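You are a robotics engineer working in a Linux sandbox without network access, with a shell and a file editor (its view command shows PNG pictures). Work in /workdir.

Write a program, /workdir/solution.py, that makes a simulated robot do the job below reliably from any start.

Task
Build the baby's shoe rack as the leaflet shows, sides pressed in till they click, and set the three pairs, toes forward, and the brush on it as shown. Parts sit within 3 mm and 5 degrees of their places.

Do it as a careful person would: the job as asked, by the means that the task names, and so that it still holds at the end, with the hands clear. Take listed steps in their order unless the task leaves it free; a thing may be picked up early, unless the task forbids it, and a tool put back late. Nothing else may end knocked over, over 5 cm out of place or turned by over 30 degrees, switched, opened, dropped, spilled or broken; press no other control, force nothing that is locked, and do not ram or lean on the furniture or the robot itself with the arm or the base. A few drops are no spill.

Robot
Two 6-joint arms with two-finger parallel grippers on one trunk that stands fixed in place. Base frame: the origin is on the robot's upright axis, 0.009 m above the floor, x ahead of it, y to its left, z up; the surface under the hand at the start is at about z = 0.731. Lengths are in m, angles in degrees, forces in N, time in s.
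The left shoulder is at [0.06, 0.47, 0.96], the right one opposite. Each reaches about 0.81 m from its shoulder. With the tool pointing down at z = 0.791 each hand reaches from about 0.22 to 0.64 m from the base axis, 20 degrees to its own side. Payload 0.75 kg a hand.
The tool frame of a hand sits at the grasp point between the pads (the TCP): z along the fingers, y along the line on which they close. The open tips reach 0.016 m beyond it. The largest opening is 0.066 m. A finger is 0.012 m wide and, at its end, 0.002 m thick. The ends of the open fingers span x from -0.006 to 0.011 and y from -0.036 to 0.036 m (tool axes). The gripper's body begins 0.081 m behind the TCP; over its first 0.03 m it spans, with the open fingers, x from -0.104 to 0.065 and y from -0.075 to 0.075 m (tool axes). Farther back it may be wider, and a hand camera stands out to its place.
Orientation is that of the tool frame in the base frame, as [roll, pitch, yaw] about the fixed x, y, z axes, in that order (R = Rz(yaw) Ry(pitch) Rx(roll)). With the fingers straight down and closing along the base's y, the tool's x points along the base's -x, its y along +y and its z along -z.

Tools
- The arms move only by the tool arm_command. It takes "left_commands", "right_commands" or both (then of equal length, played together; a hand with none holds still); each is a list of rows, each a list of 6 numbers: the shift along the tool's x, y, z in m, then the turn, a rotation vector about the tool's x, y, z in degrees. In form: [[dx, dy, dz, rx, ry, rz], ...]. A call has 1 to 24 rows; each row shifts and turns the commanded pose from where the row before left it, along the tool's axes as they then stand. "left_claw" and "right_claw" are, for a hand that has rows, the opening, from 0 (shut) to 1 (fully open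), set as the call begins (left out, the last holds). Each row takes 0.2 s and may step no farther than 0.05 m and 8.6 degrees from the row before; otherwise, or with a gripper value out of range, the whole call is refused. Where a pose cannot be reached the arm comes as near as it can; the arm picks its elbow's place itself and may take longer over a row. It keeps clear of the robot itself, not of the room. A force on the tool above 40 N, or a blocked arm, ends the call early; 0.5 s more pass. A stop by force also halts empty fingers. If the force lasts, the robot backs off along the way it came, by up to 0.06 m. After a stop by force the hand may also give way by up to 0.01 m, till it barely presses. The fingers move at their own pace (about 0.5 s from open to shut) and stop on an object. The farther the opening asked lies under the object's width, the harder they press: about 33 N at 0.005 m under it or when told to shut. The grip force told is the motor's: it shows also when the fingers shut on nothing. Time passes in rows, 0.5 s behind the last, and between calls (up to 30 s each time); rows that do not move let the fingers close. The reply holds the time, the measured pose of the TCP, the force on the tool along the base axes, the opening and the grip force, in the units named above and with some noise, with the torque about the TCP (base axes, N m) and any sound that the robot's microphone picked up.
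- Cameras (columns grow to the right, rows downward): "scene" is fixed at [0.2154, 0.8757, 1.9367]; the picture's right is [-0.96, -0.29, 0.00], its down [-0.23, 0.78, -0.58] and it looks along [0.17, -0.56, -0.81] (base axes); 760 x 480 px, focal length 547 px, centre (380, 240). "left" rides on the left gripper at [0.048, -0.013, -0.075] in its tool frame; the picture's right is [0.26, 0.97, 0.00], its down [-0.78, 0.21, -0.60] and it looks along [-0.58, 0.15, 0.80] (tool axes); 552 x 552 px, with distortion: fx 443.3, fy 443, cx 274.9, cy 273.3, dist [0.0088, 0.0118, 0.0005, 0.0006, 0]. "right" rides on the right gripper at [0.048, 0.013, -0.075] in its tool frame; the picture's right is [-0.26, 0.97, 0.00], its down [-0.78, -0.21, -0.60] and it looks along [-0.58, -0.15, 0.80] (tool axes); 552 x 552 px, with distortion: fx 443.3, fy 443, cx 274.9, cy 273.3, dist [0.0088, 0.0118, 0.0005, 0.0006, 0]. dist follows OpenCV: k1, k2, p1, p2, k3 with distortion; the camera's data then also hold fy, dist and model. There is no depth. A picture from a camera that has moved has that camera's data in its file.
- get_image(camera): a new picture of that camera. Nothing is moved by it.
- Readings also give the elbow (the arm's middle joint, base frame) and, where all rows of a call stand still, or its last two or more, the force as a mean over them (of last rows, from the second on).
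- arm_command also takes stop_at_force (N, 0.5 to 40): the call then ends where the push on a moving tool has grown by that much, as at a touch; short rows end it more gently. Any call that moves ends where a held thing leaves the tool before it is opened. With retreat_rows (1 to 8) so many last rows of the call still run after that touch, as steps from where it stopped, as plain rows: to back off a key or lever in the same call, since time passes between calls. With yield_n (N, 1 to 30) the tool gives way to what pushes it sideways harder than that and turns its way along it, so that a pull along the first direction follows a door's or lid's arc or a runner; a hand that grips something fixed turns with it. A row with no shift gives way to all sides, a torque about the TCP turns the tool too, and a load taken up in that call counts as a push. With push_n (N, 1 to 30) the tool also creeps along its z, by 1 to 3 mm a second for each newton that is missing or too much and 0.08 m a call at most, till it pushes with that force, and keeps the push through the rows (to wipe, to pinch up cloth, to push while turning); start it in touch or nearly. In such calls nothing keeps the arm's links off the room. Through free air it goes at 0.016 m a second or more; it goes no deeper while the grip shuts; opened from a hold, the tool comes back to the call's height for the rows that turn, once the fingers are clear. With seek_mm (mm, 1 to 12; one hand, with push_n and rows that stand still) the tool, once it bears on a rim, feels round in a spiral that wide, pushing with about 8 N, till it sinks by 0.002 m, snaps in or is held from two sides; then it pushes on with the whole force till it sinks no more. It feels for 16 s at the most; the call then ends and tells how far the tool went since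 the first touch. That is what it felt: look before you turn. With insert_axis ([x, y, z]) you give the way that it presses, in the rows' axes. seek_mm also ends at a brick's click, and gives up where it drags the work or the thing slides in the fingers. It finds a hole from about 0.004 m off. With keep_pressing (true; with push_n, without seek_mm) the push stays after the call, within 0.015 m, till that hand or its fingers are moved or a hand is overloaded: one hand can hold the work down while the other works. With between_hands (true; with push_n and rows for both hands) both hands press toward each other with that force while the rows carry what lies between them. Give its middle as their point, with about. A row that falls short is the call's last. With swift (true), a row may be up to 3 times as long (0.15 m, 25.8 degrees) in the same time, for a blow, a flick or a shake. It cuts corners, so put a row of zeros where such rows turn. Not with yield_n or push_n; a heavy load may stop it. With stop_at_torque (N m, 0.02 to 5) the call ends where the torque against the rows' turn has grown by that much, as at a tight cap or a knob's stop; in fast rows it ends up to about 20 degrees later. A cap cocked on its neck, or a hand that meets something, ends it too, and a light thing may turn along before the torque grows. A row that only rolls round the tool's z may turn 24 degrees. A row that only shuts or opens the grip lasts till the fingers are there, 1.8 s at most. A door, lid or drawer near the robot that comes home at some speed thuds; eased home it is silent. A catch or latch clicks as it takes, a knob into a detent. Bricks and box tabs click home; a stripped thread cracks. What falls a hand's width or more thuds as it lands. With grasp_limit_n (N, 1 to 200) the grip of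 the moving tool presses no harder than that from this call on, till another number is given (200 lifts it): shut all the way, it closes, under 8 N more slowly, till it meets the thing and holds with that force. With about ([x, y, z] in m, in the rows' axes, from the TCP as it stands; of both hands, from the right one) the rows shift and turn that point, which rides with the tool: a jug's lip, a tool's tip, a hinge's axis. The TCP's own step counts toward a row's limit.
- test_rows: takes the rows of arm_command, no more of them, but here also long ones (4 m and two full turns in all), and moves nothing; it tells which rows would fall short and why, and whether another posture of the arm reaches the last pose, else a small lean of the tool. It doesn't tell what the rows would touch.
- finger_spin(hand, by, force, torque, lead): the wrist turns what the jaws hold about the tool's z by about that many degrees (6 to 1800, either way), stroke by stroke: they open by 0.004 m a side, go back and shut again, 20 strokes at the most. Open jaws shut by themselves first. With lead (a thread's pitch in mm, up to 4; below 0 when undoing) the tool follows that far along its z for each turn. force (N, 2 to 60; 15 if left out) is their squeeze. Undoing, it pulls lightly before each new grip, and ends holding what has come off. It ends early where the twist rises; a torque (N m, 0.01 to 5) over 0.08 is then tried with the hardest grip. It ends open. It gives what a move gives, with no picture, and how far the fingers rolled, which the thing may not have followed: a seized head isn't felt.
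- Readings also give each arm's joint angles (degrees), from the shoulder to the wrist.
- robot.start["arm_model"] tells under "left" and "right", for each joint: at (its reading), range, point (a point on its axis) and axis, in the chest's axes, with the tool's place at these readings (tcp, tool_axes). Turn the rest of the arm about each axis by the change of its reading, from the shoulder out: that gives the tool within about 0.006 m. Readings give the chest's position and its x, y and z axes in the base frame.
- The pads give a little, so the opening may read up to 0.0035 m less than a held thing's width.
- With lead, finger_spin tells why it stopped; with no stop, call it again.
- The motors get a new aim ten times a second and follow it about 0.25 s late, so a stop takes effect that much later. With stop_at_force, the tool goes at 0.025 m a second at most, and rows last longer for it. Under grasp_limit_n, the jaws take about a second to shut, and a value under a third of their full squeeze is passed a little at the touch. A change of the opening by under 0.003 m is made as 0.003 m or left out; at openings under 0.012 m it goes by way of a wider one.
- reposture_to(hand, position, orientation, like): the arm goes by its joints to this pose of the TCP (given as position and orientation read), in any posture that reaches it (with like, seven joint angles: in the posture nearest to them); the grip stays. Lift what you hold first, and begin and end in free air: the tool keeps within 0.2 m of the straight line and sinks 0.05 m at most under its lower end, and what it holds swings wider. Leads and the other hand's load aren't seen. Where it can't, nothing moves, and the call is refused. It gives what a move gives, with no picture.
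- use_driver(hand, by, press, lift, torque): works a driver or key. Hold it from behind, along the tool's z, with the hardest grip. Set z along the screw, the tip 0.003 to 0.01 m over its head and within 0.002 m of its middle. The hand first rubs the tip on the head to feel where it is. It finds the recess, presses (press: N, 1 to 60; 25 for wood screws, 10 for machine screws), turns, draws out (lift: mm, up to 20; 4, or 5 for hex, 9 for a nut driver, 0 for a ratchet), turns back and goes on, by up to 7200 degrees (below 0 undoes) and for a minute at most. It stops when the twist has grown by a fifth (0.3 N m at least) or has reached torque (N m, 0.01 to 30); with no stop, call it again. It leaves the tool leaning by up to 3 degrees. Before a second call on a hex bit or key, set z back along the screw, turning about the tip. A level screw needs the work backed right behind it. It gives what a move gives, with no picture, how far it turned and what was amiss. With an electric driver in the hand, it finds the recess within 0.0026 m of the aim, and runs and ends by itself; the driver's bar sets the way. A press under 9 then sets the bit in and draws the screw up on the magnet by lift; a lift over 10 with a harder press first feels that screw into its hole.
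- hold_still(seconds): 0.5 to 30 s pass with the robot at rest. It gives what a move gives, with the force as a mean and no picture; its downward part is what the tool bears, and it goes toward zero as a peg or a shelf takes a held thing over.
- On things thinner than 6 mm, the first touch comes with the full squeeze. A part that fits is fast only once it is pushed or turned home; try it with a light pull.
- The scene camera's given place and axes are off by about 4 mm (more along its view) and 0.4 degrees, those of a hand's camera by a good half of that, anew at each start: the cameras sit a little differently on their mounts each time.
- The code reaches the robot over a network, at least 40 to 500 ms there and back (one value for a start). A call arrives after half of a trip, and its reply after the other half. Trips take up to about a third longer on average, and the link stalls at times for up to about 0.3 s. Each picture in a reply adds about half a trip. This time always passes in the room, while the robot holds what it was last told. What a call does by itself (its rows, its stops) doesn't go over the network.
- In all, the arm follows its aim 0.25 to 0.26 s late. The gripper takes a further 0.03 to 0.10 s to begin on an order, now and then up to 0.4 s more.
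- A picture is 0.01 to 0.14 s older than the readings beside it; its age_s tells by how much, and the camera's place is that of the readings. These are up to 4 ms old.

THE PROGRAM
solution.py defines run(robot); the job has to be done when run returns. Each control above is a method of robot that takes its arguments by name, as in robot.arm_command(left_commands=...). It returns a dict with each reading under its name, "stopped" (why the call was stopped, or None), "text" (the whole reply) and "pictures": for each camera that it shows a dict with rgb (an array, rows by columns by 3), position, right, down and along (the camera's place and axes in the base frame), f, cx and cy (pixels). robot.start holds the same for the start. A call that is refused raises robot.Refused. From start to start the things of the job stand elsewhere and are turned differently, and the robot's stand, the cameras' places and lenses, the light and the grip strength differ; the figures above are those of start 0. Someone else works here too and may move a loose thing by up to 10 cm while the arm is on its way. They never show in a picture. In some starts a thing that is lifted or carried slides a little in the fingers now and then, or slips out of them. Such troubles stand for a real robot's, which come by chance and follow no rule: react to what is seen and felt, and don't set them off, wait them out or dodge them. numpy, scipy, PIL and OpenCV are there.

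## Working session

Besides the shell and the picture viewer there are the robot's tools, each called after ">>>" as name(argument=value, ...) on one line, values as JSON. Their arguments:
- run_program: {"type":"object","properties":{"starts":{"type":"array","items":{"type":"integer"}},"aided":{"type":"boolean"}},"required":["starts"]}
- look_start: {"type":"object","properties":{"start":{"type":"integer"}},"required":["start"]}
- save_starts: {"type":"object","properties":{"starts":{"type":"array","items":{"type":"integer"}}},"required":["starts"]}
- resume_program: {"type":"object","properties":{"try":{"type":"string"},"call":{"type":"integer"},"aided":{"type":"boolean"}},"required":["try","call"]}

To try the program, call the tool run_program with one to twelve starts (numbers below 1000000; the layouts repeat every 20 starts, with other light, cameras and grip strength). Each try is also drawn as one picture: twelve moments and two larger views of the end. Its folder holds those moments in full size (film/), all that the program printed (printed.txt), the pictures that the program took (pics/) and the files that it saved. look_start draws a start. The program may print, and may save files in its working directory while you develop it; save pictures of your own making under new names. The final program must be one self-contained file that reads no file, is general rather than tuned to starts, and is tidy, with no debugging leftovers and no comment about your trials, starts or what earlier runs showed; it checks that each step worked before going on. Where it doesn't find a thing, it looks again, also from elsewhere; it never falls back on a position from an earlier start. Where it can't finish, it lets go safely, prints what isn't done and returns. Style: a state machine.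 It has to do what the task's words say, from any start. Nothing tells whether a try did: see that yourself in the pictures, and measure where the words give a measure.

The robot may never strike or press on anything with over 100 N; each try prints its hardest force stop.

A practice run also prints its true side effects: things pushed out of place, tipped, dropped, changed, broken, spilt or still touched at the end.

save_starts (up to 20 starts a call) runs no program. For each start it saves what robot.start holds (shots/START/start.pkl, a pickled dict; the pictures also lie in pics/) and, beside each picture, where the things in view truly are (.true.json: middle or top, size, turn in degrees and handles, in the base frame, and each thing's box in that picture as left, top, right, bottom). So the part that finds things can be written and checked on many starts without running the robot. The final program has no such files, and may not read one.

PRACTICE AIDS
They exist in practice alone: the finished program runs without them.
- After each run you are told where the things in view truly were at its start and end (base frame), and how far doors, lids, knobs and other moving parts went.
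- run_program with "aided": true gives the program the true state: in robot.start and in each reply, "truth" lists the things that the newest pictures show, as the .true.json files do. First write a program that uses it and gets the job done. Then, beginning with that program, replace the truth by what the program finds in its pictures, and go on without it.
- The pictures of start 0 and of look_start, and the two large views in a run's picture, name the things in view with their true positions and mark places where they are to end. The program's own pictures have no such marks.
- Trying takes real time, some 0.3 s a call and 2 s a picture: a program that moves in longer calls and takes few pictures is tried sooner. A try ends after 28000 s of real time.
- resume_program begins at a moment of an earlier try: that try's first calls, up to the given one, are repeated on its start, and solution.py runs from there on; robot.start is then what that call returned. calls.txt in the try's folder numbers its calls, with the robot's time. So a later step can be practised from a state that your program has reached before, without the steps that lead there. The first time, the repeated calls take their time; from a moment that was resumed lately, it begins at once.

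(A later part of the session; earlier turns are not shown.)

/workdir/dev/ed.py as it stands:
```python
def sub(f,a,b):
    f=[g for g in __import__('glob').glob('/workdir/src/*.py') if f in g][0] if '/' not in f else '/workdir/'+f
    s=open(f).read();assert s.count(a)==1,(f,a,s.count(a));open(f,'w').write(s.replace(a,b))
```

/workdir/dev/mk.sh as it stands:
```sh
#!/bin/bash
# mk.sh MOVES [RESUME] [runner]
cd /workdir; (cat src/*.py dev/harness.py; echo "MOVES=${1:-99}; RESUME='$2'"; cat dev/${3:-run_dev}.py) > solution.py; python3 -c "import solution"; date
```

```bash
cd /workdir/dev; cp -r ../src /tmp/src_v6; python3 - <<'E'
from ed import sub
sub('75_plan', 'x - 24 * curve', 'x - 24.4 * curve')
sub('90_job', 'min(1.9 + 0.2 * part.redos, 2.7)', 'min(1.6 + 0.2 * part.redos, 2.7)')
sub('90_job', 'min(2.3 + 0.2 * part.redos, 2.9)', 'min(2.0 + 0.2 * part.redos, 2.9)')
E
cat ../src/50_arm.py ../src/70_motion.py
```

```text
# -------------------------------------------------------------------- arms

JOINT_OFFSET = np.array([1.5, 0.6, 0.6, 3.5, 2.2, 3.5]) * DEG
JOINT_SLACK = np.array([0.02, 0.02, 0.02, 0.05, 0.05, 0.05]) * DEG
FRICTION = np.array([0.25, 0.66, 0.42, 0.14, 0.12, 0.28]) * DEG
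SAG = np.array([0.0, 0.147, 0.172, 0.8, 0.6, 4.0]) * DEG
COMPLIANCE = np.array([1.3, 0.26, 0.27, 1.2, 1.0, 4.0]) * DEG
RUN_UP, MOST_BIAS = 0.55 * DEG, spread(7, 7, 7, 1, 1, 1)
OPEN, SOFT_GRIP = 66.0, 15

# Spheres (x, y, z, radius) round the gripper's body and its cameras, in the tool frame.
GRIPPER = np.array([*[(x, y, -93, 16) for x in (-17, 17) for y in (-63, -40, -15, 15, 40, 63)], (0, 0, -125, 42),
                    (0, 0, -165, 36), (0, 0, -200, 40), (50, -10, -84, 17), (50, 10, -84, 17),
                    (-78, 0, -112, 33), (-45, 0, -125, 22)], float)
FINGER_SKIN = np.vstack([np.linspace(FINGER_HULL[i], FINGER_HULL[i + 4], 11 if i < 4 else 3, endpoint=False)
                         for i in range(12)])


class Trouble(Exception):
    """A step did not work out."""


class Tool(Frame):
    """Where a hand truly is, given its joint readings and the estimated errors of its arm."""

    def __init__(self, belief, base, hand):
        self.belief = belief
        self.shoulder = Frame(belief, base, shift(*SHOULDER[hand]), spread(3, 3, 2, 0.3, 0.3, 0.1))
        self.offset, self.slack = belief.add(JOINT_OFFSET), belief.add(JOINT_SLACK)
        self.q = np.zeros(6)

    @property
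    def error(self):
        return self.belief.x[self.offset] + self.belief.x[self.slack]

    def frames(self, q):
        return self.shoulder.pose @ links(q + self.error)

    @property
    def pose(self):
        return self.frames(self.q)[6]

    def jacobian(self):
        frames = links(self.q + self.error)
        out = adjoint(inverse(frames[6])) @ self.shoulder.jacobian()
        out[:, self.offset] = out[:, self.slack] = np.kron(np.eye(2), frames[6, :3, :3].T) @ joint_jacobian(frames)
        return out

    def solver(self, leeway=0.0):
        """A function that gives the joint readings for a true pose, or None if out of range."""
        to_shoulder, error = inverse(self.shoulder.pose), self.error
        low, high = JOINT_LOW - 4 * leeway, JOINT_HIGH + leeway

        def solve(pose):
            q = solve_joints(to_shoulder @ pose)
            return q - error if q is not None and ((low < q - error) & (q - error < high)).all() else None
        return solve


def read_pose(reply, hand):
    pose = shift(*1000 * np.array(reply[hand + "_position"]))
    pose[:3, :3] = Rotation.from_euler("xyz", reply[hand + "_orientation"], degrees=True).as_matrix()
    return pose


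def picture_pose(picture):
    pose = shift(*1000 * np.array(picture["position"]))
    pose[:3, :3] = Rotation.from_matrix(np.transpose([picture[k] for k in ("right", "down", "along")])).as_matrix()
    return pose


class Arm:
    """Drives one arm by its joints, making up for their sag and friction."""

    def __init__(self, room, hand):
        self.room, self.hand = room, hand
        self.sign = 1 if hand == "left" else -1
        self.tool = Tool(room.belief, room.base, hand)
        self.fingers = Frame(room.belief, self.tool, np.eye(4), spread(0.15, 0.15, 0.2, 0.3, 0.3, 0.3))
        start = room.robot.start
        self.mount = inverse(read_pose(start, hand)) @ picture_pose(start["pictures"][hand])
        frame = Frame(room.belief, self.tool, self.mount, spread(2.5, 2.5, 3, 0.3, 0.3, 0.3))
        self.camera = Record(name=hand, frame=frame, palette=Palette(), arm=self, shots=0)
        self.camera.view = View(start["pictures"][hand], self.camera)
        self.rest = np.array([13 + 27 * self.sign, -30, 135, 0, 60, 0]) * DEG
        self.held = self.grasp = None
        # The held part as the hand's own camera sees it, which errs in the same way throughout a hold.
        self.glimpse = Frame(room.belief, None, np.eye(4), np.zeros(6))
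        self.way = np.zeros(6)
        self.read(start)
        self.restart(self.tool.q, False)

    def restart(self, q, synced):
        """Takes the robot to aim at `q`; `synced` tells whether that is known exactly."""
        self.target, self.aim, self.commanded, self.synced = q, q, links(q)[6], synced
        self.bias, self.lessons = np.zeros(6), 0

    def read(self, reply):
        self.note_pose(read_pose(reply, self.hand))
        self.gap = 1000 * reply[self.hand + "_finger_gap"]
        self.force = np.array(reply.get(self.hand + "_mean force", reply[self.hand + "_contact_force"]))

    def note_pose(self, pose):
        q = solve_joints(shift(*-SHOULDER[self.hand]) @ pose)
        if q is not None:
            self.tool.q = q

    def reposture(self, q):
        """Goes to joint angles by the robot's own planner, which leaves the aim exactly known."""
        pose = shift(*SHOULDER[self.hand]) @ links(q)[6]
        like = np.insert(q * [-self.sign, 1, 1, -self.sign, 1, -self.sign], 2, 0) / DEG
        self.room.call("reposture_to", hand=self.hand, position=(pose[:3, 3] / 1000).tolist(), like=like.tolist(),
                       orientation=Rotation.from_matrix(pose[:3, :3]).as_euler("xyz", degrees=True).tolist())
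        self.restart(q, True)

    def rows_to(self, aim):
        """As few rows as take the commanded pose to an aim along a straight line of the joints."""
        for count in itertools.count(1):
            poses = [self.commanded]
            for q in np.linspace(self.aim, aim, count + 1)[1:]:
                pose = links(q)[6]
                poses.append(shift(*pose[:3, 3]) @ from_twist(self.bias) @ shift(*-pose[:3, 3]) @ pose)
            steps = np.array([to_twist(inverse(a) @ b) for a, b in zip(poses, poses[1:])])
            if norm(steps[:, :3]).max() < 46 and norm(steps[:, 3:]).max() < 8.2 * DEG:
                self.aim, self.commanded = aim, poses[-1]
                return (steps / spread(1000, 1000, 1000, 1, 1, 1)).tolist()

    def send(self, aims, gap, **options):
        rows = [row for aim in aims for row in self.rows_to(aim)]
        if gap is not None:
            options[self.hand + "_claw"] = float(np.clip(gap / OPEN, 0, 1))
        for first in range(0, len(rows), 24):
            reply = self.room.call("arm_command", **{self.hand + "_commands": rows[first:first + 24]}, **options)
            if reply["stopped"] or "out of reach" in reply["text"]:
                self.restart(self.tool.q, False)
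                raise Trouble(f"the {self.hand} arm was stopped: {reply['stopped'] or 'out of reach'}")

    def follow(self, path, gap=None, push=0.0, pause=1):
        """Takes the joint readings along a path; `push` is a downward force, one or one a point."""
        aims = []
        for q, force in zip(path, np.broadcast_to(push, len(path))):
            frames = links(q + self.tool.error)
            strain = -COMPLIANCE * joint_jacobian(frames)[2] * force / 1000
            self.way = np.clip(self.way + (q - self.target + strain) / (0.08 * DEG), -1, 1)
            load = MASS[self.held.shape.name] if self.held else 0.0
            aims.append(q + FRICTION * self.way - SAG * gravity_torque(frames, load) + strain)
            self.target = q
        self.send(aims + aims[-1:] * pause, gap)

    def grip(self, gap, pause=3):
        soft = self.held and self.held.shape.name == "shoe"
        self.send([self.aim] * pause, gap, grasp_limit_n=SOFT_GRIP if soft else 200)

    def holds(self):
        return 0.67 * self.grasp.outcomes[0].width - 1.2 < self.gap < 1.33 * self.grasp.width + 2

    def joints(self, pose):
        q = self.tool.solver(1.5 * DEG)(pose)
        if q is None:
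            raise Trouble(f"the {self.hand} arm can't reach")
        return q

    def line(self, goal, step):
        """Joint readings along the straight line from the last target to a pose."""
        start = self.tool.frames(self.target)[6]
        twist = to_twist(inverse(start) @ goal)
        count = int(max(norm(twist[:3]), 150 * norm(twist[3:])) / step) + 1
        return [self.joints(start @ from_twist(twist * share)) for share in np.arange(1, count + 1) / count]

    def glide(self, goal, step=9.0, **options):
        self.follow(self.line(goal, step), **options)

    def learn(self):
        """In free air: puts a share of what the tool fell short by into the later aims."""
        self.lessons += 1
        short = joint_jacobian(links(self.tool.q)) @ (self.target - self.tool.q)
        self.bias = np.clip(self.bias + short / (min(self.lessons, 4) + 0.5), -MOST_BIAS, MOST_BIAS)

    def home_in(self, goal, points, tolerance, tries=5):
        """Comes down on a pose until the tool's `points` lie level with their places.

        Each joint makes a run-up from the same side every time, so its friction repeats.
        """
        q = self.joints(goal)
        back = self.joints(shift(z=10) @ goal) - q
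        back = np.where(back < 0, -1, 1) * np.maximum(np.abs(back), RUN_UP)
        for attempt in range(tries):
            self.follow([q + share * back for share in (1, 1, 1, 0.65, 0.35, 0.12, 0)], pause=2)
            self.learn()
            miss = apply(self.tool.pose, points) - apply(goal, points)
            if norm(miss * [1, 1, 0.4]).max() < tolerance + 0.15 * attempt:
                break
        return miss

    def spheres(self, q):
        """Centres and radii of spheres round the gripper's body and the arm."""
        frames = self.tool.frames(q)
        shoulder, elbow, wrist = frames[1:4, :3, 3]
        limbs = np.vstack([np.linspace(wrist, elbow, 8)[1:], np.linspace(elbow, shoulder, 6)[1:-1]])
        return np.vstack([apply(frames[6], GRIPPER[:, :3]), limbs]), np.r_[GRIPPER[:, 3], [36] * 6, [55] * 5]


MASS = {"side": 0.12, "slat": 0.04, "rail": 0.08, "shoe": 0.03, "brush": 0.03}


# ------------------------------------------------------- moving and looking

OWN_BODY = Obstacles([(FIXTURES[:4], np.eye(4))])


def clearance(arm, q, gap, obstacles, load=None):
    """The free room round the fingers and their load, and that round the rest of the arm.

    The robot keeps its distance from itself by its readings, so these have to leave room too.
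    """
    points = np.vstack([*finger_points(FINGER_SKIN, gap), *([] if load is None else [load])])
    centres, radii = arm.spheres(q)
    distance = obstacles.distance(np.vstack([centres, apply(arm.tool.frames(q)[6], points)]))
    fingers, body = distance[len(radii):].min(), (distance[:len(radii)] - radii).min()
    if centres[:len(GRIPPER), 0].min() < 300:
        read = shift(*SHOULDER[arm.hand]) @ links(q)[6]
        distance = OWN_BODY.distance(apply(read, np.vstack([GRIPPER[:, :3], points[:2 * len(FINGER_SKIN)]]))) - 12
        fingers = min(fingers, distance[len(GRIPPER):].min())
        body = min(body, (distance[:len(GRIPPER)] - GRIPPER[:, 3]).min())
    return fingers, body


def between(first, second):
    """The least room between two sets of spheres, each given as centres and radii."""
    return (norm(first[0][:, None] - second[0]) - first[1][:, None] - second[1]).min()


def bulk(arm, q):
    """Spheres round an arm and all that its fingers may reach."""
    centres, radii = arm.spheres(q)
    return np.vstack([centres, apply(arm.tool.frames(q)[6], [0, 0, -30])]), np.append(radii, 58)


def leeway_of(arm, gap=OPEN):
    """A function that tells the least free room of an arm in a posture, as things stand now."""
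    obstacles, other = arm.room.obstacles([arm.held]), arm.room.other(arm)
    load = apply(arm.held.local, skin(arm.held.shape)) if arm.held else None
    theirs, gap = bulk(other, other.tool.q), arm.gap if arm.held else gap
    return lambda q: min(*clearance(arm, q, gap, obstacles, load), between(bulk(arm, q), theirs) - 15)


def raised(arm, q, level, retreat):
    """The posture `q` with the tool lifted to a level and drawn in, farther than asked if need be."""
    pose, solve = arm.tool.frames(q)[6], arm.tool.solver(DEG)
    inward = unit((SHOULDER[arm.hand] - pose[:3, 3]) * [1, 1, 0])
    for draw in range(retreat, retreat + 121, 15) if pose[2, 3] < level or retreat else ():
        lifted = solve(shift(*draw * inward + max(level - pose[2, 3], 0) * UP) @ pose)
        if lifted is not None and np.abs(lifted - q).max() < 80 * DEG:
            return lifted
    return q


def detours(arm, ends):
    """Yields pairs of postures to pass between two ends: up, over and down at first, then at random."""
    for retreat, level in itertools.product((0, 100, 220), (0, 100, 140, 180, 230, 280, 340)):
        start, goal = (raised(arm, q, level, retreat) for q in ends)
        yield from ([ends[0], goal], [start, ends[1]], [start, goal])[0 if arm.held and level else 2:]
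    random = arm.room.random
    for _ in range(150):
        yield [np.clip(q + random.uniform(0, 0.7) * (arm.rest - q + random.normal(0, 0.4, 6)), JOINT_LOW, JOINT_HIGH)
               for q in ends]


def route(arm, goal, gap=OPEN):
    """A free way to a posture, as low as may be and with a load over the table; None if there is none."""
    leeway, start = leeway_of(arm, gap), arm.target
    ends = [(arm.tool.frames(q)[6, :3, 3], leeway(q)) for q in (start, goal)]
    brink = arm.held and min(70, *arm.room.inland(np.array([end for end, _ in ends])) - 15)

    def free(q):
        spot = arm.tool.frames(q)[6, :3, 3]
        if arm.held and arm.room.inland(spot[None])[0] < brink:
            return False
        return leeway(q) > min(20, *(room - 2 + 0.15 * norm(spot - end) for end, room in ends))

    for between in detours(arm, (start, goal)) if ends[1][1] > 0 else ():
        stops = [start, *between, goal]
        if all(free(q) for a, b in zip(stops, stops[1:])
               for q in np.linspace(a, b, int(norm((b - a) * [600, 600, 400, 200, 250, 140]) / 22) + 2)[1:]):
            return [b for a, b in zip(stops, stops[1:]) if b is not a for _ in range(2)] or [goal]
    return None


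def travel(arm, goal, gap=OPEN):
    """Takes an arm to a posture; empty fingers go to the opening `gap`."""
    path, other = route(arm, goal, gap), arm.room.other(arm)
    if path is None and not other.held and other.target is not other.rest and goal is not arm.rest:
        travel(other, other.rest)
        path = route(arm, goal, gap)
    if path is None:
        raise Trouble(f"no free way for the {arm.hand} arm")
    arm.follow(path, None if arm.held else gap)
    arm.lessons = 0


def clear_way(how):
    """Sends the other arm off if it is idle and near to where a stance would be."""
    other = how.arm.room.other(how.arm)
    if not other.held and between(bulk(how.arm, how.q), bulk(other, other.tool.q)) < 40:
        travel(other, other.rest)


def vantages(arm, targets, distances, count, lowest=35):
    """Yields free postures that aim the hand's camera at one of the targets, with what it would see.

    While one is being looked at, the arm is supposed to be in it.
    """
    random, solve, leeway = arm.room.random, arm.tool.solver(), leeway_of(arm)
    to_tool, postures = inverse(arm.camera.frame.local), []
    for _ in range(60 * count):
        azimuth, roll = random.uniform(-np.pi, np.pi, 2)
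        q = solve(shift(*targets[random.integers(len(targets))]) @ turn(2, azimuth)
                  @ turn(1, random.uniform(90 + lowest, 175) * DEG) @ turn(2, roll)
                  @ shift(z=-random.uniform(*distances)) @ turn(0, random.uniform(-20, 4) * DEG) @ to_tool)
        if q is not None and abs(q[3]) < 100 * DEG and q[4] > 18 * DEG and -95 * DEG < q[0] * arm.sign < 40 * DEG:
            postures.append(q)
            if len(postures) == 2 * count:
                break
    now, view = arm.tool.q, copy.copy(arm.camera.view)
    try:
        for q in itertools.islice((q for q in postures if leeway(q) > 30), count):
            arm.tool.q = q
            view.follow_camera()
            arm.room.hide_robot(view)
            yield q, view
    finally:
        arm.tool.q = now


def foresee(room, view, parts):
    """The belief as it would be after these parts were found in a view."""
    belief = copy.deepcopy(room.belief)
    for part in parts:
        pose, jacobian = part.relative(view.camera.frame)
        if view.shows(apply(pose, corners(part.shape.bounds))):
            edges = expected_edges(view, part.shape, pose, room.bodies(view, [part]))
            if plainness(edges).sum() > 18:
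                information = edges.motion.T * plainness(edges) @ edges.motion / (0.4 + 0.01 * len(edges.pixel))
                belief.fuse(jacobian, softening(information, part.shape) @ information, np.zeros(6))
    return belief


def look_from_best(options):
    """Takes a picture from the best of (score, arm, posture) that can be got to, if any."""
    for _, arm, q in sorted(options, key=lambda option: 0.05 * norm(option[2] - option[1].target) - option[0]):
        path = route(arm, q)
        if path:
            arm.follow(path, OPEN)
            return arm.room.observe(arm.camera)
    return None


def calibrate(arm):
    """Looks at the plinth from many sides, which tells the errors of the arm and its camera."""
    room, views = arm.room, []
    for _ in range(14):
        reach = 0 if len(views) < 2 else 70
        targets = apply(room.plinth.pose, corners([-reach, -reach, 16, reach, reach, 16]))
        options = []
        for q, view in vantages(arm, targets, (340, 430) if len(views) < 2 else (270, 380), 25, 50):
            if arm.tool.pose[2, 3] > 170:
                pose, jacobian = room.plinth.relative(arm.camera.frame)
                seen = plainness(expected_edges(view, PLINTH, pose, [])).sum()
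                news = np.linalg.slogdet(jacobian @ room.belief.cov @ jacobian.T + np.diag(np.square(2 * FINE)))
                options.append((min(seen, 100) / 8 + (news[1] if views else 0), arm, q))
        view = look_from_best(options)
        if view and view.fits[room.plinth] and view.fits[room.plinth].good:
            views.append(view)
        if len(views) == 7:
            return views
    raise Trouble(f"the {arm.hand} camera doesn't find the plinth")


def sweep(room, views, wanted, most, level=15):
    """Adds views until the wanted cells of the map have been seen well enough."""
    plane = np.dstack([MAP, np.full(MAP.shape[:2], level)])[::5, ::5]
    lack = np.maximum(0.5 * wanted[::5, ::5] - sum(room.sight(view, plane) for view in views), 0)
    for _ in range(most):
        if not (lack > 0.2).any():
            break
        options = [(np.minimum(room.sight(view, plane), lack).sum() / 20, arm, q) for arm in room.arms if not arm.held
                   for q, view in vantages(arm, plane[lack > 0.2], (290, 420), 25, 50)
                   if arm.tool.pose[2, 3] > 170 and arm.tool.pose[0, 3] < 640]
        view = look_from_best([option for option in options if option[0] > 0.25])
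        if not view:
            break
        views.append(view)
        lack = np.maximum(lack - room.sight(view, plane), 0)
    return views


def look_round(room, points):
    """Takes close views of some points, each from as new a side as can be."""
    views, middle, size = [], points.mean(0), norm(np.ptp(points, axis=0))

    def worth(view):
        sighted = apply(inverse(view.pose), points)
        pixels, side = view.pixels(sighted), unit(view.pose[:3, 3] - middle)
        bare = cast(view.rays(pixels), room.bodies(view))[0] > sighted[:, 2] - 5
        return 3 * (bare * sample(view.clear, pixels, cv2.INTER_NEAREST)).mean() \
            + min([1] + [norm(side - unit(earlier.pose[:3, 3] - middle)) for earlier in views])

    for _ in range(3):
        view = look_from_best([(worth(view), arm, q) for arm in room.arms if not arm.held
                               for q, view in vantages(arm, [middle], (170 + size / 4, 260 + size / 3), 40, 30)])
        views += [view] if view else []
    return views


def inspect(room, part, tolerance, reference=None, arms=None, most=4):
    """Looks at a part until its pose is known well enough; False if it isn't seen where it should be."""
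    size = norm(np.ptp(corners(part.shape.bounds), axis=0))
    targets = apply(part.pose, (skin(part.shape) + 2 * middle_of(part.shape)) / 3)
    seen = misses = 0
    for _ in range(most):
        jacobian, options = part.relative(reference)[1], []
        for arm in arms or [arm for arm in room.arms if not arm.held]:
            for q, view in vantages(arm, targets, (130 + size / 5, 260 + size / 3), 40, 20):
                belief = foresee(room, view, {part: 0, room.plinth: 0})
                options.append((-np.log(max(scatter(part.shape, jacobian @ belief.cov @ jacobian.T), 0.7 * tolerance)),
                                arm, q))
        view = look_from_best(options)
        fit = view and view.fits[part]
        seen, misses = seen + bool(fit and fit.good), misses + bool(fit and fit.absent)
        if misses > seen + 1 or seen > misses and part.scatter(reference) < tolerance:
            break
    return seen > misses
```

```bash
cd /workdir/dev; ./mk.sh 120; (timeout 500 python3 m1.py 11 2>&1 | tail -5) ; cat t.sh ev.py
```

```text
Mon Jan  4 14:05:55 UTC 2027
The rack is built and filled.
11 placed 17 moves 20 t 1147 calls 664 cpu 49 pick brush: the fingers don't get round the brush
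#!/bin/bash
# t.sh RUNGLOB : only the eventful notes
for d in /workdir/runs/$1; do echo "# ${d##*/}"; grep "TROUBLE\|DROP\|FOUND\|== hand_over\|== drag\|== give_back\|== unload\|== seat\|Traceback" $d/notes.txt | grep -v "carry dropped" | sed -E 's/ t=[0-9]+( cpu=[0-9]+)?//; s/== //; s/([0-9])\.[0-9]*/\1/g; s/\[ /[/g; s/TROUBLE /!/; s/ the / /g; s/stopped in row.*hand\): //; s/ from .*//' | cut -c1-${2:-75} | tr '\n' ';'; echo; done
import pickle,sys,glob,numpy as np,re
from scipy.optimize import least_squares
Y=[-110,-78,-46,-14,20,52,84,116];BAR=np.array([[0,y,(29.4,84.4)[i//4]+8*(i%4==3)] for i,y in enumerate(Y)])
SH=np.array([[x+d,y,z] for x,y,z in((-50,-76.5,51.4),(50,-76.5,51.4),(-50,53.5,106.4)) for d in(-22,22)]+[[50,52,105.4]])
for d in [d for a in sys.argv[1:] for d in sorted(glob.glob('/workdir/runs/'+a))]:
    T={}
    try: L=pickle.load(open(d+'/log.pkl','rb'));T=L[-1][2]['truth']
    except Exception: pass
    N=open(d+'/notes.txt').read();s=d[-12:]+' '+open(d+'/printed.txt').read().strip().split('\n')[-1][-60:]
    P=[t for t in T if 'plinth' in t['name']]
    if P:
        c=np.array(P[0]['centre'])*1e3;pts=lambda ks:np.array([t['centre'] for t in T if any(k in t['name'] for k in ks)]).reshape(-1,3)*1e3
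        def loc(p,v): a=np.radians(P[0]['yaw']+v[2]);return (p-c-[*v[:2],0])@np.array([[np.cos(a),-np.sin(a),0],[np.sin(a),np.cos(a),0],[0,0,1]])
        def err(p,G): e=p[:,None]-G;return e[range(len(p)),np.linalg.norm(e,axis=2).argmin(1)]
        v=least_squares(lambda v:np.r_[err(loc(pts(['slat','rail']),v),BAR).ravel(),v*1.5],[0,0,0],loss='cauchy').x
        s+=' bars %.1f'%np.linalg.norm(err(loc(pts(['slat','rail']),v),BAR),axis=1).max()+' free '+' '.join('%.1f'%x for x in np.linalg.norm(err(loc(pts(['shoe']),v),SH),axis=1))
    print(s,'catch',sum(float(x)>2.5 for x in re.findall(r'lowered (\S+)',N)),'seat',N.count('== seat'),'search',N.count('== search'),'thud',N.count('thud'))
```

>>> run_program(starts=[141,143,145,146,147,148,149], aided=true)

```text
start 141: the program ran to its end; ended at 2080 s after 1254 calls; force stops 0; side effects: none; picture: runs/032_start141/film.png
truly, at the start (base frame, m): rack plinth middle [0.428, 0.081, 0.751], turned -74.0 degrees; rack slat middle [0.234, 0.356, 0.751], turned -79.0 degrees; rack slat middle [0.283, 0.356, 0.751], turned -82.0 degrees; rack slat middle [0.375, 0.381, 0.751], turned -81.0 degrees; heel rail middle [0.331, 0.366, 0.759], turned -74.0 degrees; rack slat middle [0.414, 0.376, 0.751], turned -78.0 degrees; rack slat middle [0.455, 0.372, 0.751], turned -82.0 degrees; rack slat middle [0.601, 0.41, 0.751], turned 99.0 degrees; heel rail middle [0.507, 0.379, 0.759], turned -75.0 degrees; pram shoe middle [0.676, -0.115, 0.757], turned 172.0 degrees; pram shoe middle [0.465, -0.376, 0.757], turned 108.0 degrees; pram shoe middle [0.387, -0.215, 0.757], turned 93.0 degrees; pram shoe middle [0.451, -0.284, 0.757], turned 90.0 degrees; pram shoe middle [0.582, -0.221, 0.757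], turned -138.0 degrees; pram shoe middle [0.635, -0.368, 0.757], turned -96.0 degrees; small shoe brush middle [0.633, 0.155, 0.756], turned 97.0 degrees
truly, at the end (base frame, m): rack plinth middle [0.428, 0.082, 0.751], turned -74.0 degrees; rack slat middle [0.384, 0.068, 0.78], turned -74.0 degrees; rack slat middle [0.509, 0.105, 0.835], turned 106.0 degrees; rack slat middle [0.447, 0.087, 0.835], turned -74.0 degrees; heel rail middle [0.415, 0.078, 0.788], turned 106.0 degrees; rack slat middle [0.478, 0.096, 0.835], turned -74.0 degrees; rack slat middle [0.322, 0.05, 0.78], turned 106.0 degrees; rack slat middle [0.354, 0.06, 0.78], turned -74.0 degrees; heel rail middle [0.54, 0.114, 0.843], turned -74.0 degrees; pram shoe middle [0.334, 0.129, 0.802], turned 105.0 degrees; pram shoe middle [0.348, 0.088, 0.802], turned 105.0 degrees; pram shoe middle [0.362, 0.034, 0.802], turned 104.0 degrees; pram shoe middle [0.375, -0.008, 0.802], turned 107.0 degrees; pram shoe middle [0.458, 0.165, 0.857], turned 104.0 degrees; pram shoe middle [0.472, 0.122, 0.857], turned 106.0 degrees; small shoe brush middle [0.492, 0.048, 0.856], turned 106.0 degrees
The rack is built and filled.
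placed 17 moves 30 troubles 4

start 143: the program ran to its end; ended at 2390 s after 1387 calls; force stops 0; side effects: none; picture: runs/032_start143/film.png
truly, at the start (base frame, m): rack plinth middle [0.393, 0.005, 0.755], turned -100.0 degrees; rack slat middle [0.341, 0.329, 0.755], turned -101.0 degrees; rack slat middle [0.388, 0.313, 0.755], turned -102.0 degrees; rack slat middle [0.485, 0.334, 0.755], turned -101.0 degrees; heel rail middle [0.416, 0.281, 0.763], turned -101.0 degrees; rack slat middle [0.511, 0.27, 0.755], turned -104.0 degrees; rack slat middle [0.63, 0.271, 0.755], turned -110.0 degrees; rack slat middle [0.682, 0.087, 0.755], turned -96.0 degrees; heel rail middle [0.56, 0.265, 0.763], turned -106.0 degrees; pram shoe middle [0.563, -0.351, 0.761], turned 61.0 degrees; pram shoe middle [0.598, -0.211, 0.761], turned 161.0 degrees; pram shoe middle [0.259, -0.269, 0.761], turned 71.0 degrees; pram shoe middle [0.23, -0.368, 0.761], turned -16.0 degrees; pram shoe middle [0.372, -0.353, 0.761], turned -143.0 degrees; pram shoe middle [0.362, -0.459, 0.761], turned 98.0 degrees; small shoe brush middle [0.67, -0.424, 0.76], turned 31.0 degrees
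truly, at the end (base frame, m): rack plinth middle [0.393, 0.005, 0.755], turned -100.0 degrees; rack slat middle [0.316, 0.018, 0.784], turned 80.0 degrees; rack slat middle [0.412, 0.001, 0.839], turned 80.0 degrees; rack slat middle [0.284, 0.023, 0.784], turned 80.0 degrees; heel rail middle [0.507, -0.015, 0.847], turned -100.0 degrees; rack slat middle [0.347, 0.013, 0.784], turned 80.0 degrees; rack slat middle [0.444, -0.004, 0.839], turned -100.0 degrees; rack slat middle [0.475, -0.009, 0.839], turned -100.0 degrees; heel rail middle [0.379, 0.007, 0.792], turned -100.0 degrees; pram shoe middle [0.33, 0.089, 0.806], turned 80.0 degrees; pram shoe middle [0.323, 0.046, 0.806], turned 81.0 degrees; pram shoe middle [0.313, -0.009, 0.806], turned 82.0 degrees; pram shoe middle [0.305, -0.053, 0.806], turned 81.0 degrees; pram shoe middle [0.458, 0.067, 0.861], turned 81.0 degrees; pram shoe middle [0.45, 0.023, 0.861], turned 81.0 degrees; small shoe brush middle [0.435, -0.053, 0.86], turned 80.0 degrees
The rack is built and filled.
placed 17 moves 32 troubles 3

start 145: the program ran to its end; ended at 2128 s after 1182 calls; force stops 0; side effects: none; picture: runs/032_start145/film.png
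truly, at the start (base frame, m): rack plinth middle [0.371, 0.066, 0.751], turned -84.0 degrees; rack slat middle [0.253, 0.363, 0.751], turned -98.0 degrees; rack slat middle [0.302, 0.357, 0.751], turned -92.0 degrees; rack slat middle [0.385, 0.354, 0.751], turned -92.0 degrees; heel rail middle [0.343, 0.368, 0.759], turned -88.0 degrees; rack slat middle [0.427, 0.352, 0.751], turned -92.0 degrees; rack slat middle [0.464, 0.403, 0.751], turned -93.0 degrees; rack slat middle [0.591, 0.095, 0.751], turned 72.0 degrees; heel rail middle [0.525, 0.38, 0.759], turned 81.0 degrees; pram shoe middle [0.593, -0.106, 0.757], turned -27.0 degrees; pram shoe middle [0.589, -0.394, 0.757], turned -112.0 degrees; pram shoe middle [0.287, -0.263, 0.757], turned 61.0 degrees; pram shoe middle [0.273, -0.402, 0.757], turned 79.0 degrees; pram shoe middle [0.529, -0.275, 0.757], turned 34.0 degrees; pram shoe middle [0.432, -0.418, 0.757], turned 37.0 degrees; small shoe brush middle [0.628, -0.256, 0.756], turned -25.0 degrees
truly, at the end (base frame, m): rack plinth middle [0.371, 0.066, 0.751], turned -84.0 degrees; rack slat middle [0.422, 0.072, 0.835], turned 96.0 degrees; rack slat middle [0.293, 0.057, 0.78], turned 96.0 degrees; rack slat middle [0.325, 0.061, 0.78], turned 96.0 degrees; heel rail middle [0.486, 0.079, 0.843], turned -84.0 degrees; rack slat middle [0.391, 0.068, 0.835], turned 96.0 degrees; rack slat middle [0.262, 0.055, 0.78], turned -84.0 degrees; rack slat middle [0.454, 0.075, 0.835], turned 96.0 degrees; heel rail middle [0.357, 0.065, 0.788], turned 96.0 degrees; pram shoe middle [0.286, 0.128, 0.802], turned 97.0 degrees; pram shoe middle [0.291, 0.085, 0.802], turned 97.0 degrees; pram shoe middle [0.298, 0.031, 0.802], turned 96.0 degrees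; pram shoe middle [0.304, -0.014, 0.802], turned 98.0 degrees; pram shoe middle [0.416, 0.143, 0.857], turned 96.0 degrees; pram shoe middle [0.42, 0.1, 0.857], turned 97.0 degrees; small shoe brush middle [0.428, 0.023, 0.856], turned -84.0 degrees
The rack is built and filled.
placed 17 moves 28 troubles 2

start 146: the program ran to its end; ended at 1818 s after 1002 calls; force stops 0; side effects: none; picture: runs/032_start146/film.png
truly, at the start (base frame, m): rack plinth middle [0.44, 0.016, 0.752], turned -81.0 degrees; rack slat middle [0.228, 0.302, 0.752], turned -85.0 degrees; rack slat middle [0.289, 0.282, 0.752], turned -86.0 degrees; rack slat middle [0.37, 0.336, 0.752], turned -82.0 degrees; heel rail middle [0.332, 0.286, 0.76], turned -83.0 degrees; rack slat middle [0.627, 0.303, 0.752], turned 88.0 degrees; rack slat middle [0.422, 0.31, 0.752], turned -91.0 degrees; rack slat middle [0.537, 0.352, 0.752], turned -88.0 degrees; heel rail middle [0.487, 0.358, 0.76], turned -83.0 degrees; pram shoe middle [0.629, -0.275, 0.758], turned 100.0 degrees; pram shoe middle [0.675, -0.382, 0.758], turned 106.0 degrees; pram shoe middle [0.35, -0.277, 0.758], turned 93.0 degrees; pram shoe middle [0.357, -0.355, 0.758], turned -96.0 degrees; pram shoe middle [0.524, -0.47, 0.758], turned 93.0 degrees; pram shoe middle [0.478, -0.297, 0.758], turned -22.0 degrees; small shoe brush middle [0.663, -0.162, 0.757], turned -51.0 degrees
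truly, at the end (base frame, m): rack plinth middle [0.44, 0.016, 0.752], turned -81.0 degrees; rack slat middle [0.395, 0.009, 0.781], turned 99.0 degrees; rack slat middle [0.332, 0.0, 0.781], turned 99.0 degrees; rack slat middle [0.523, 0.029, 0.836], turned 99.0 degrees; heel rail middle [0.427, 0.014, 0.789], turned 99.0 degrees; rack slat middle [0.46, 0.019, 0.836], turned 99.0 degrees; rack slat middle [0.492, 0.024, 0.836], turned -81.0 degrees; rack slat middle [0.363, 0.005, 0.781], turned -81.0 degrees; heel rail middle [0.555, 0.034, 0.844], turned -81.0 degrees; pram shoe middle [0.353, 0.076, 0.803], turned 99.0 degrees; pram shoe middle [0.362, 0.033, 0.803], turned 99.0 degrees; pram shoe middle [0.369, -0.023, 0.803], turned 97.0 degrees; pram shoe middle [0.375, -0.065, 0.803], turned 101.0 degrees; pram shoe middle [0.483, 0.095, 0.858], turned 98.0 degrees; pram shoe middle [0.488, 0.052, 0.858], turned 100.0 degrees; small shoe brush middle [0.498, -0.025, 0.857], turned -81.0 degrees
The rack is built and filled.
placed 17 moves 21 troubles 1

start 147: the program ran to its end; ended at 1837 s after 1000 calls; force stops 0; side effects: none; picture: runs/032_start147/film.png
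truly, at the start (base frame, m): rack plinth middle [0.364, 0.015, 0.757], turned -87.0 degrees; rack slat middle [0.225, 0.313, 0.757], turned -91.0 degrees; rack slat middle [0.265, 0.296, 0.757], turned -90.0 degrees; rack slat middle [0.347, 0.306, 0.757], turned -89.0 degrees; heel rail middle [0.304, 0.314, 0.765], turned -88.0 degrees; rack slat middle [0.391, 0.297, 0.757], turned -90.0 degrees; rack slat middle [0.444, 0.32, 0.757], turned -92.0 degrees; rack slat middle [0.669, 0.336, 0.757], turned -149.0 degrees; heel rail middle [0.486, 0.327, 0.765], turned -90.0 degrees; pram shoe middle [0.501, -0.447, 0.763], turned 110.0 degrees; pram shoe middle [0.39, -0.293, 0.763], turned 124.0 degrees; pram shoe middle [0.265, -0.328, 0.763], turned 89.0 degrees; pram shoe middle [0.26, -0.483, 0.763], turned 20.0 degrees; pram shoe middle [0.566, -0.213, 0.763], turned -76.0 degrees; pram shoe middle [0.381, -0.416, 0.763], turned -160.0 degrees; small shoe brush middle [0.581, -0.017, 0.762], turned 114.0 degrees
truly, at the end (base frame, m): rack plinth middle [0.364, 0.015, 0.757], turned -87.0 degrees; rack slat middle [0.416, 0.018, 0.841], turned -87.0 degrees; rack slat middle [0.319, 0.012, 0.786], turned 93.0 degrees; rack slat middle [0.287, 0.01, 0.786], turned 93.0 degrees; heel rail middle [0.351, 0.014, 0.794], turned -87.0 degrees; rack slat middle [0.448, 0.019, 0.841], turned -87.0 degrees; rack slat middle [0.254, 0.009, 0.786], turned 93.0 degrees; rack slat middle [0.384, 0.016, 0.841], turned 93.0 degrees; heel rail middle [0.48, 0.02, 0.849], turned -87.0 degrees; pram shoe middle [0.284, 0.084, 0.808], turned 92.0 degrees; pram shoe middle [0.286, 0.038, 0.808], turned 95.0 degrees; pram shoe middle [0.29, -0.017, 0.808], turned 93.0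 degrees; pram shoe middle [0.292, -0.062, 0.808], turned 94.0 degrees; pram shoe middle [0.413, 0.09, 0.863], turned 93.0 degrees; pram shoe middle [0.415, 0.044, 0.863], turned 95.0 degrees; small shoe brush middle [0.419, -0.032, 0.862], turned 93.0 degrees
The rack is built and filled.
placed 17 moves 22 troubles 1

start 148: the program ran to its end; ended at 1733 s after 1003 calls; force stops 0; side effects: none; picture: runs/032_start148/film.png
truly, at the start (base frame, m): rack plinth middle [0.401, 0.0, 0.754], turned -88.0 degrees; rack slat middle [0.275, 0.328, 0.754], turned -84.0 degrees; rack slat middle [0.329, 0.285, 0.754], turned -91.0 degrees; rack slat middle [0.667, 0.207, 0.754], turned -90.0 degrees; heel rail middle [0.371, 0.285, 0.762], turned -91.0 degrees; rack slat middle [0.422, 0.317, 0.754], turned -95.0 degrees; rack slat middle [0.478, 0.272, 0.754], turned -95.0 degrees; rack slat middle [0.613, 0.222, 0.754], turned -88.0 degrees; heel rail middle [0.539, 0.282, 0.762], turned -91.0 degrees; pram shoe middle [0.627, 0.018, 0.759], turned 85.0 degrees; pram shoe middle [0.49, -0.36, 0.759], turned 84.0 degrees; pram shoe middle [0.464, -0.517, 0.759], turned -24.0 degrees; pram shoe middle [0.345, -0.515, 0.759], turned 105.0 degrees; pram shoe middle [0.744, -0.306, 0.759], turned -33.0 degrees; pram shoe middle [0.609, -0.195, 0.759], turned -35.0 degrees; small shoe brush middle [0.36, -0.283, 0.759], turned 84.0 degrees
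truly, at the end (base frame, m): rack plinth middle [0.401, 0.0, 0.754], turned -88.0 degrees; rack slat middle [0.421, 0.0, 0.838], turned 92.0 degrees; rack slat middle [0.291, -0.004, 0.783], turned 92.0 degrees; rack slat middle [0.486, 0.002, 0.838], turned -88.0 degrees; heel rail middle [0.517, 0.003, 0.846], turned -88.0 degrees; rack slat middle [0.323, -0.003, 0.783], turned 92.0 degrees; rack slat middle [0.355, -0.002, 0.783], turned -88.0 degrees; rack slat middle [0.453, 0.002, 0.838], turned -88.0 degrees; heel rail middle [0.387, 0.0, 0.791], turned -88.0 degrees; pram shoe middle [0.323, 0.07, 0.805], turned 92.0 degrees; pram shoe middle [0.323, 0.024, 0.805], turned 92.0 degrees; pram shoe middle [0.325, -0.03, 0.805], turned 91.0 degrees; pram shoe middle [0.327, -0.073, 0.805], turned 94.0 degrees; pram shoe middle [0.453, 0.073, 0.86], turned 90.0 degrees; pram shoe middle [0.453, 0.029, 0.86], turned 91.0 degrees; small shoe brush middle [0.455, -0.047, 0.859], turned 92.0 degrees
The rack is built and filled.
placed 17 moves 25 troubles 1

start 149: the program ran to its end; ended at 2403 s after 1146 calls; force stops 0; side effects: none; picture: runs/032_start149/film.png
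truly, at the start (base frame, m): rack plinth middle [0.444, 0.054, 0.756], turned -105.0 degrees; rack slat middle [0.356, 0.367, 0.756], turned -103.0 degrees; rack slat middle [0.412, 0.36, 0.756], turned -96.0 degrees; rack slat middle [0.497, 0.361, 0.756], turned -96.0 degrees; heel rail middle [0.45, 0.354, 0.764], turned -98.0 degrees; rack slat middle [0.563, 0.344, 0.756], turned -103.0 degrees; rack slat middle [0.734, 0.32, 0.756], turned 71.0 degrees; rack slat middle [0.661, 0.345, 0.756], turned -99.0 degrees; heel rail middle [0.623, 0.366, 0.764], turned -99.0 degrees; pram shoe middle [0.585, -0.26, 0.762], turned -81.0 degrees; pram shoe middle [0.608, -0.436, 0.762], turned 8.0 degrees; pram shoe middle [0.48, -0.416, 0.762], turned 54.0 degrees; pram shoe middle [0.318, -0.333, 0.762], turned 159.0 degrees; pram shoe middle [0.41, -0.221, 0.762], turned 73.0 degrees; pram shoe middle [0.429, -0.303, 0.762], turned 78.0 degrees; small shoe brush middle [0.672, -0.055, 0.761], turned -22.0 degrees
truly, at the end (base frame, m): rack plinth middle [0.444, 0.054, 0.756], turned -105.0 degrees; rack slat middle [0.338, 0.083, 0.785], turned 75.0 degrees; rack slat middle [0.369, 0.074, 0.785], turned 75.0 degrees; rack slat middle [0.399, 0.066, 0.785], turned 75.0 degrees; heel rail middle [0.556, 0.025, 0.848], turned 75.0 degrees; rack slat middle [0.463, 0.05, 0.84], turned -105.0 degrees; rack slat middle [0.525, 0.033, 0.84], turned 75.0 degrees; rack slat middle [0.494, 0.041, 0.84], turned -105.0 degrees; heel rail middle [0.43, 0.058, 0.793], turned -105.0 degrees; pram shoe middle [0.388, 0.143, 0.807], turned 75.0 degrees; pram shoe middle [0.377, 0.101, 0.807], turned 75.0 degrees; pram shoe middle [0.362, 0.048, 0.807], turned 74.0 degrees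; pram shoe middle [0.352, 0.005, 0.807], turned 76.0 degrees; pram shoe middle [0.514, 0.11, 0.862], turned 73.0 degrees; pram shoe middle [0.503, 0.067, 0.862], turned 75.0 degrees; small shoe brush middle [0.481, -0.006, 0.861], turned -106.0 degrees
The rack is built and filled.
placed 17 moves 27 troubles 1
```

```bash
cd /workdir/dev; python3 ev.py '032*'; ./t.sh '032*'; python3 ev2.py '032*' | tail -12
```

```text
032_start141 placed 17 moves 30 troubles 4 bars 1.0 free 0.7 1.5 1.0 1.1 1.6 1.5 0.4 catch 6 seat 0 search 2 thud 0
032_start143 placed 17 moves 32 troubles 3 bars 0.7 free 0.7 1.3 1.0 0.4 0.7 0.5 0.6 catch 9 seat 0 search 2 thud 0
032_start145 placed 17 moves 28 troubles 2 bars 1.0 free 1.8 1.1 1.1 1.6 0.7 1.1 1.1 catch 4 seat 0 search 2 thud 1
032_start146 placed 17 moves 21 troubles 1 bars 0.7 free 0.9 1.7 0.4 1.7 0.9 1.0 1.4 catch 3 seat 1 search 2 thud 0
032_start147 placed 17 moves 22 troubles 1 bars 1.0 free 1.5 0.9 0.8 1.0 1.1 1.9 0.7 catch 1 seat 1 search 2 thud 1
032_start148 placed 17 moves 25 troubles 1 bars 1.1 free 1.1 1.5 1.0 1.8 1.0 0.8 1.7 catch 1 seat 0 search 1 thud 0
032_start149 placed 17 moves 27 troubles 1 bars 0.8 free 0.8 0.4 1.4 0.9 0.5 0.9 1.3 catch 3 seat 0 search 2 thud 0
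# 032_start141
[79] !pick left arm was stopped: held thing left tool; commanded pose is no;[93] FOUND brush [637 123 11 45 81 -45] face 1;[93] hand_over brush 19 left lean-160 roll66 at[-1 -16 14] cost 7;[197] !carry left arm was stopped: held thing left tool; commanded pose is ;[212] FOUND side [405 131 16 0 0 -56] face 0;[283] !insert side doesn't go into its place;[787] !insert right arm can't reach;
# 032_start143
[210] !insert side doesn't go into its place;[270] !insert side doesn't go into its place;[276] give_back;[306] FOUND side [330 -510 0 0 0 62] face 0;[516] !pick slat isn't where it was;[539] FOUND slat [655 172 0 0 0 69] face 0;
# 032_start145
[223] !carry left arm was stopped: held thing left tool; commanded pose is ;[240] FOUND slat [492 397 8 74 60 60 ] face 1;[240] hand_over slat 5 left lean180 roll-82 at[30 -2 8] cost 3;[408] !approach slat isn't where it was;[432] FOUND slat [487 394 0 0 0 87] face 0;
# 032_start146
[110] FOUND shoe [506 -462 0 0 0 -88] face 0;[180] seat;[795] !pick right arm was stopped: held thing left tool; commanded pose is ;[810] FOUND shoe [367 -60 45 0 0 -79] face 0;
# 032_start147
[90] FOUND shoe [258 -489 0 -0 -0 -161] face 0;[96] FOUND shoe [501 -453 0 0 0 -70] face 0;[103] FOUND shoe [384 -422 0 0 0 19] face 0;[110] FOUND shoe [569 -222 0 0 0 104] face 0;[252] seat;[458] !carry left arm was stopped: held thing left tool; commanded pose is ;[475] FOUND slat [660 331 0 -0 -0 -149] face 0;
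# 032_start148
[93] !approach shoe isn't where it was;[117] FOUND shoe [629 -68 0 -0 -0 -95] face 0;
# 032_start149
[75] !pick right arm was stopped: held thing left tool; commanded pose is n;[93] FOUND side [446 -168 5 -0 -0 -99] face 0;[421] drag slat 7 left lean-0 roll30 at[0 0 16] cost 5;[453] FOUND slat [736 314 8 -78 -55 54] face 3;[453] hand_over slat 7 left lean-10 roll66 at[0 -1 7] cost 8;
0 7 true [ 0.3 -0.2 -0.2] [0.8 0.6 0.7] own [-0.1 -0.1  0.4] [1.1 0.5 1.1] true-own [ 0.4 -0.1 -0.6] [0.5 0.2 0.6]
1 7 true [-0.3  0.3  0.4] [0.7 0.9 0.9] own [0.3 0.2 0.3] [0.8 1.1 0.6] true-own [-0.6  0.1  0. ] [0.4 0.3 0.5]
2 7 true [-0.3 -0.1 -0.6] [0.3 0.5 1.2] own [-0.2  0.  -0.2] [0.4 0.7 1.2] true-own [-0.  -0.1 -0.4] [0.2 0.4 0.2]
3 7 true [-1.   0.3  1.4] [0.9 0.5 0.6] own [-0.4  0.5  1.2] [0.6 0.5 0.6] true-own [-0.6 -0.2  0.2] [0.5 0.4 0.5]
4 7 true [ 0.5 -0.1 -0.9] [0.4 0.8 1.1] own [ 0.1  0.2 -0.4] [0.4 0.7 1.1] true-own [ 0.5 -0.3 -0.5] [0.4 0.6 0.6]
5 7 true [ 0.1 -0.5  0.5] [0.6 0.6 0.9] own [ 0.4 -0.2  0.4] [0.6 0.6 0.9] true-own [-0.2 -0.3  0.1] [0.5 0.5 0.6]
6 7 true [-0.7 -0.2 -0.2] [0.5 0.5 0.4] own [-0.5  0.3 -0.3] [0.9 0.5 0.4] true-own [-0.2 -0.6  0.1] [0.8 0.6 0.3]
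[1.6 1.6 1.7 1.7 1.8 2.  2.1 2.1] [2.  2.2 2.2 2.3 2.3 2.3] [1.6 1.8 1.8 1.8 1.8 2. ]
```

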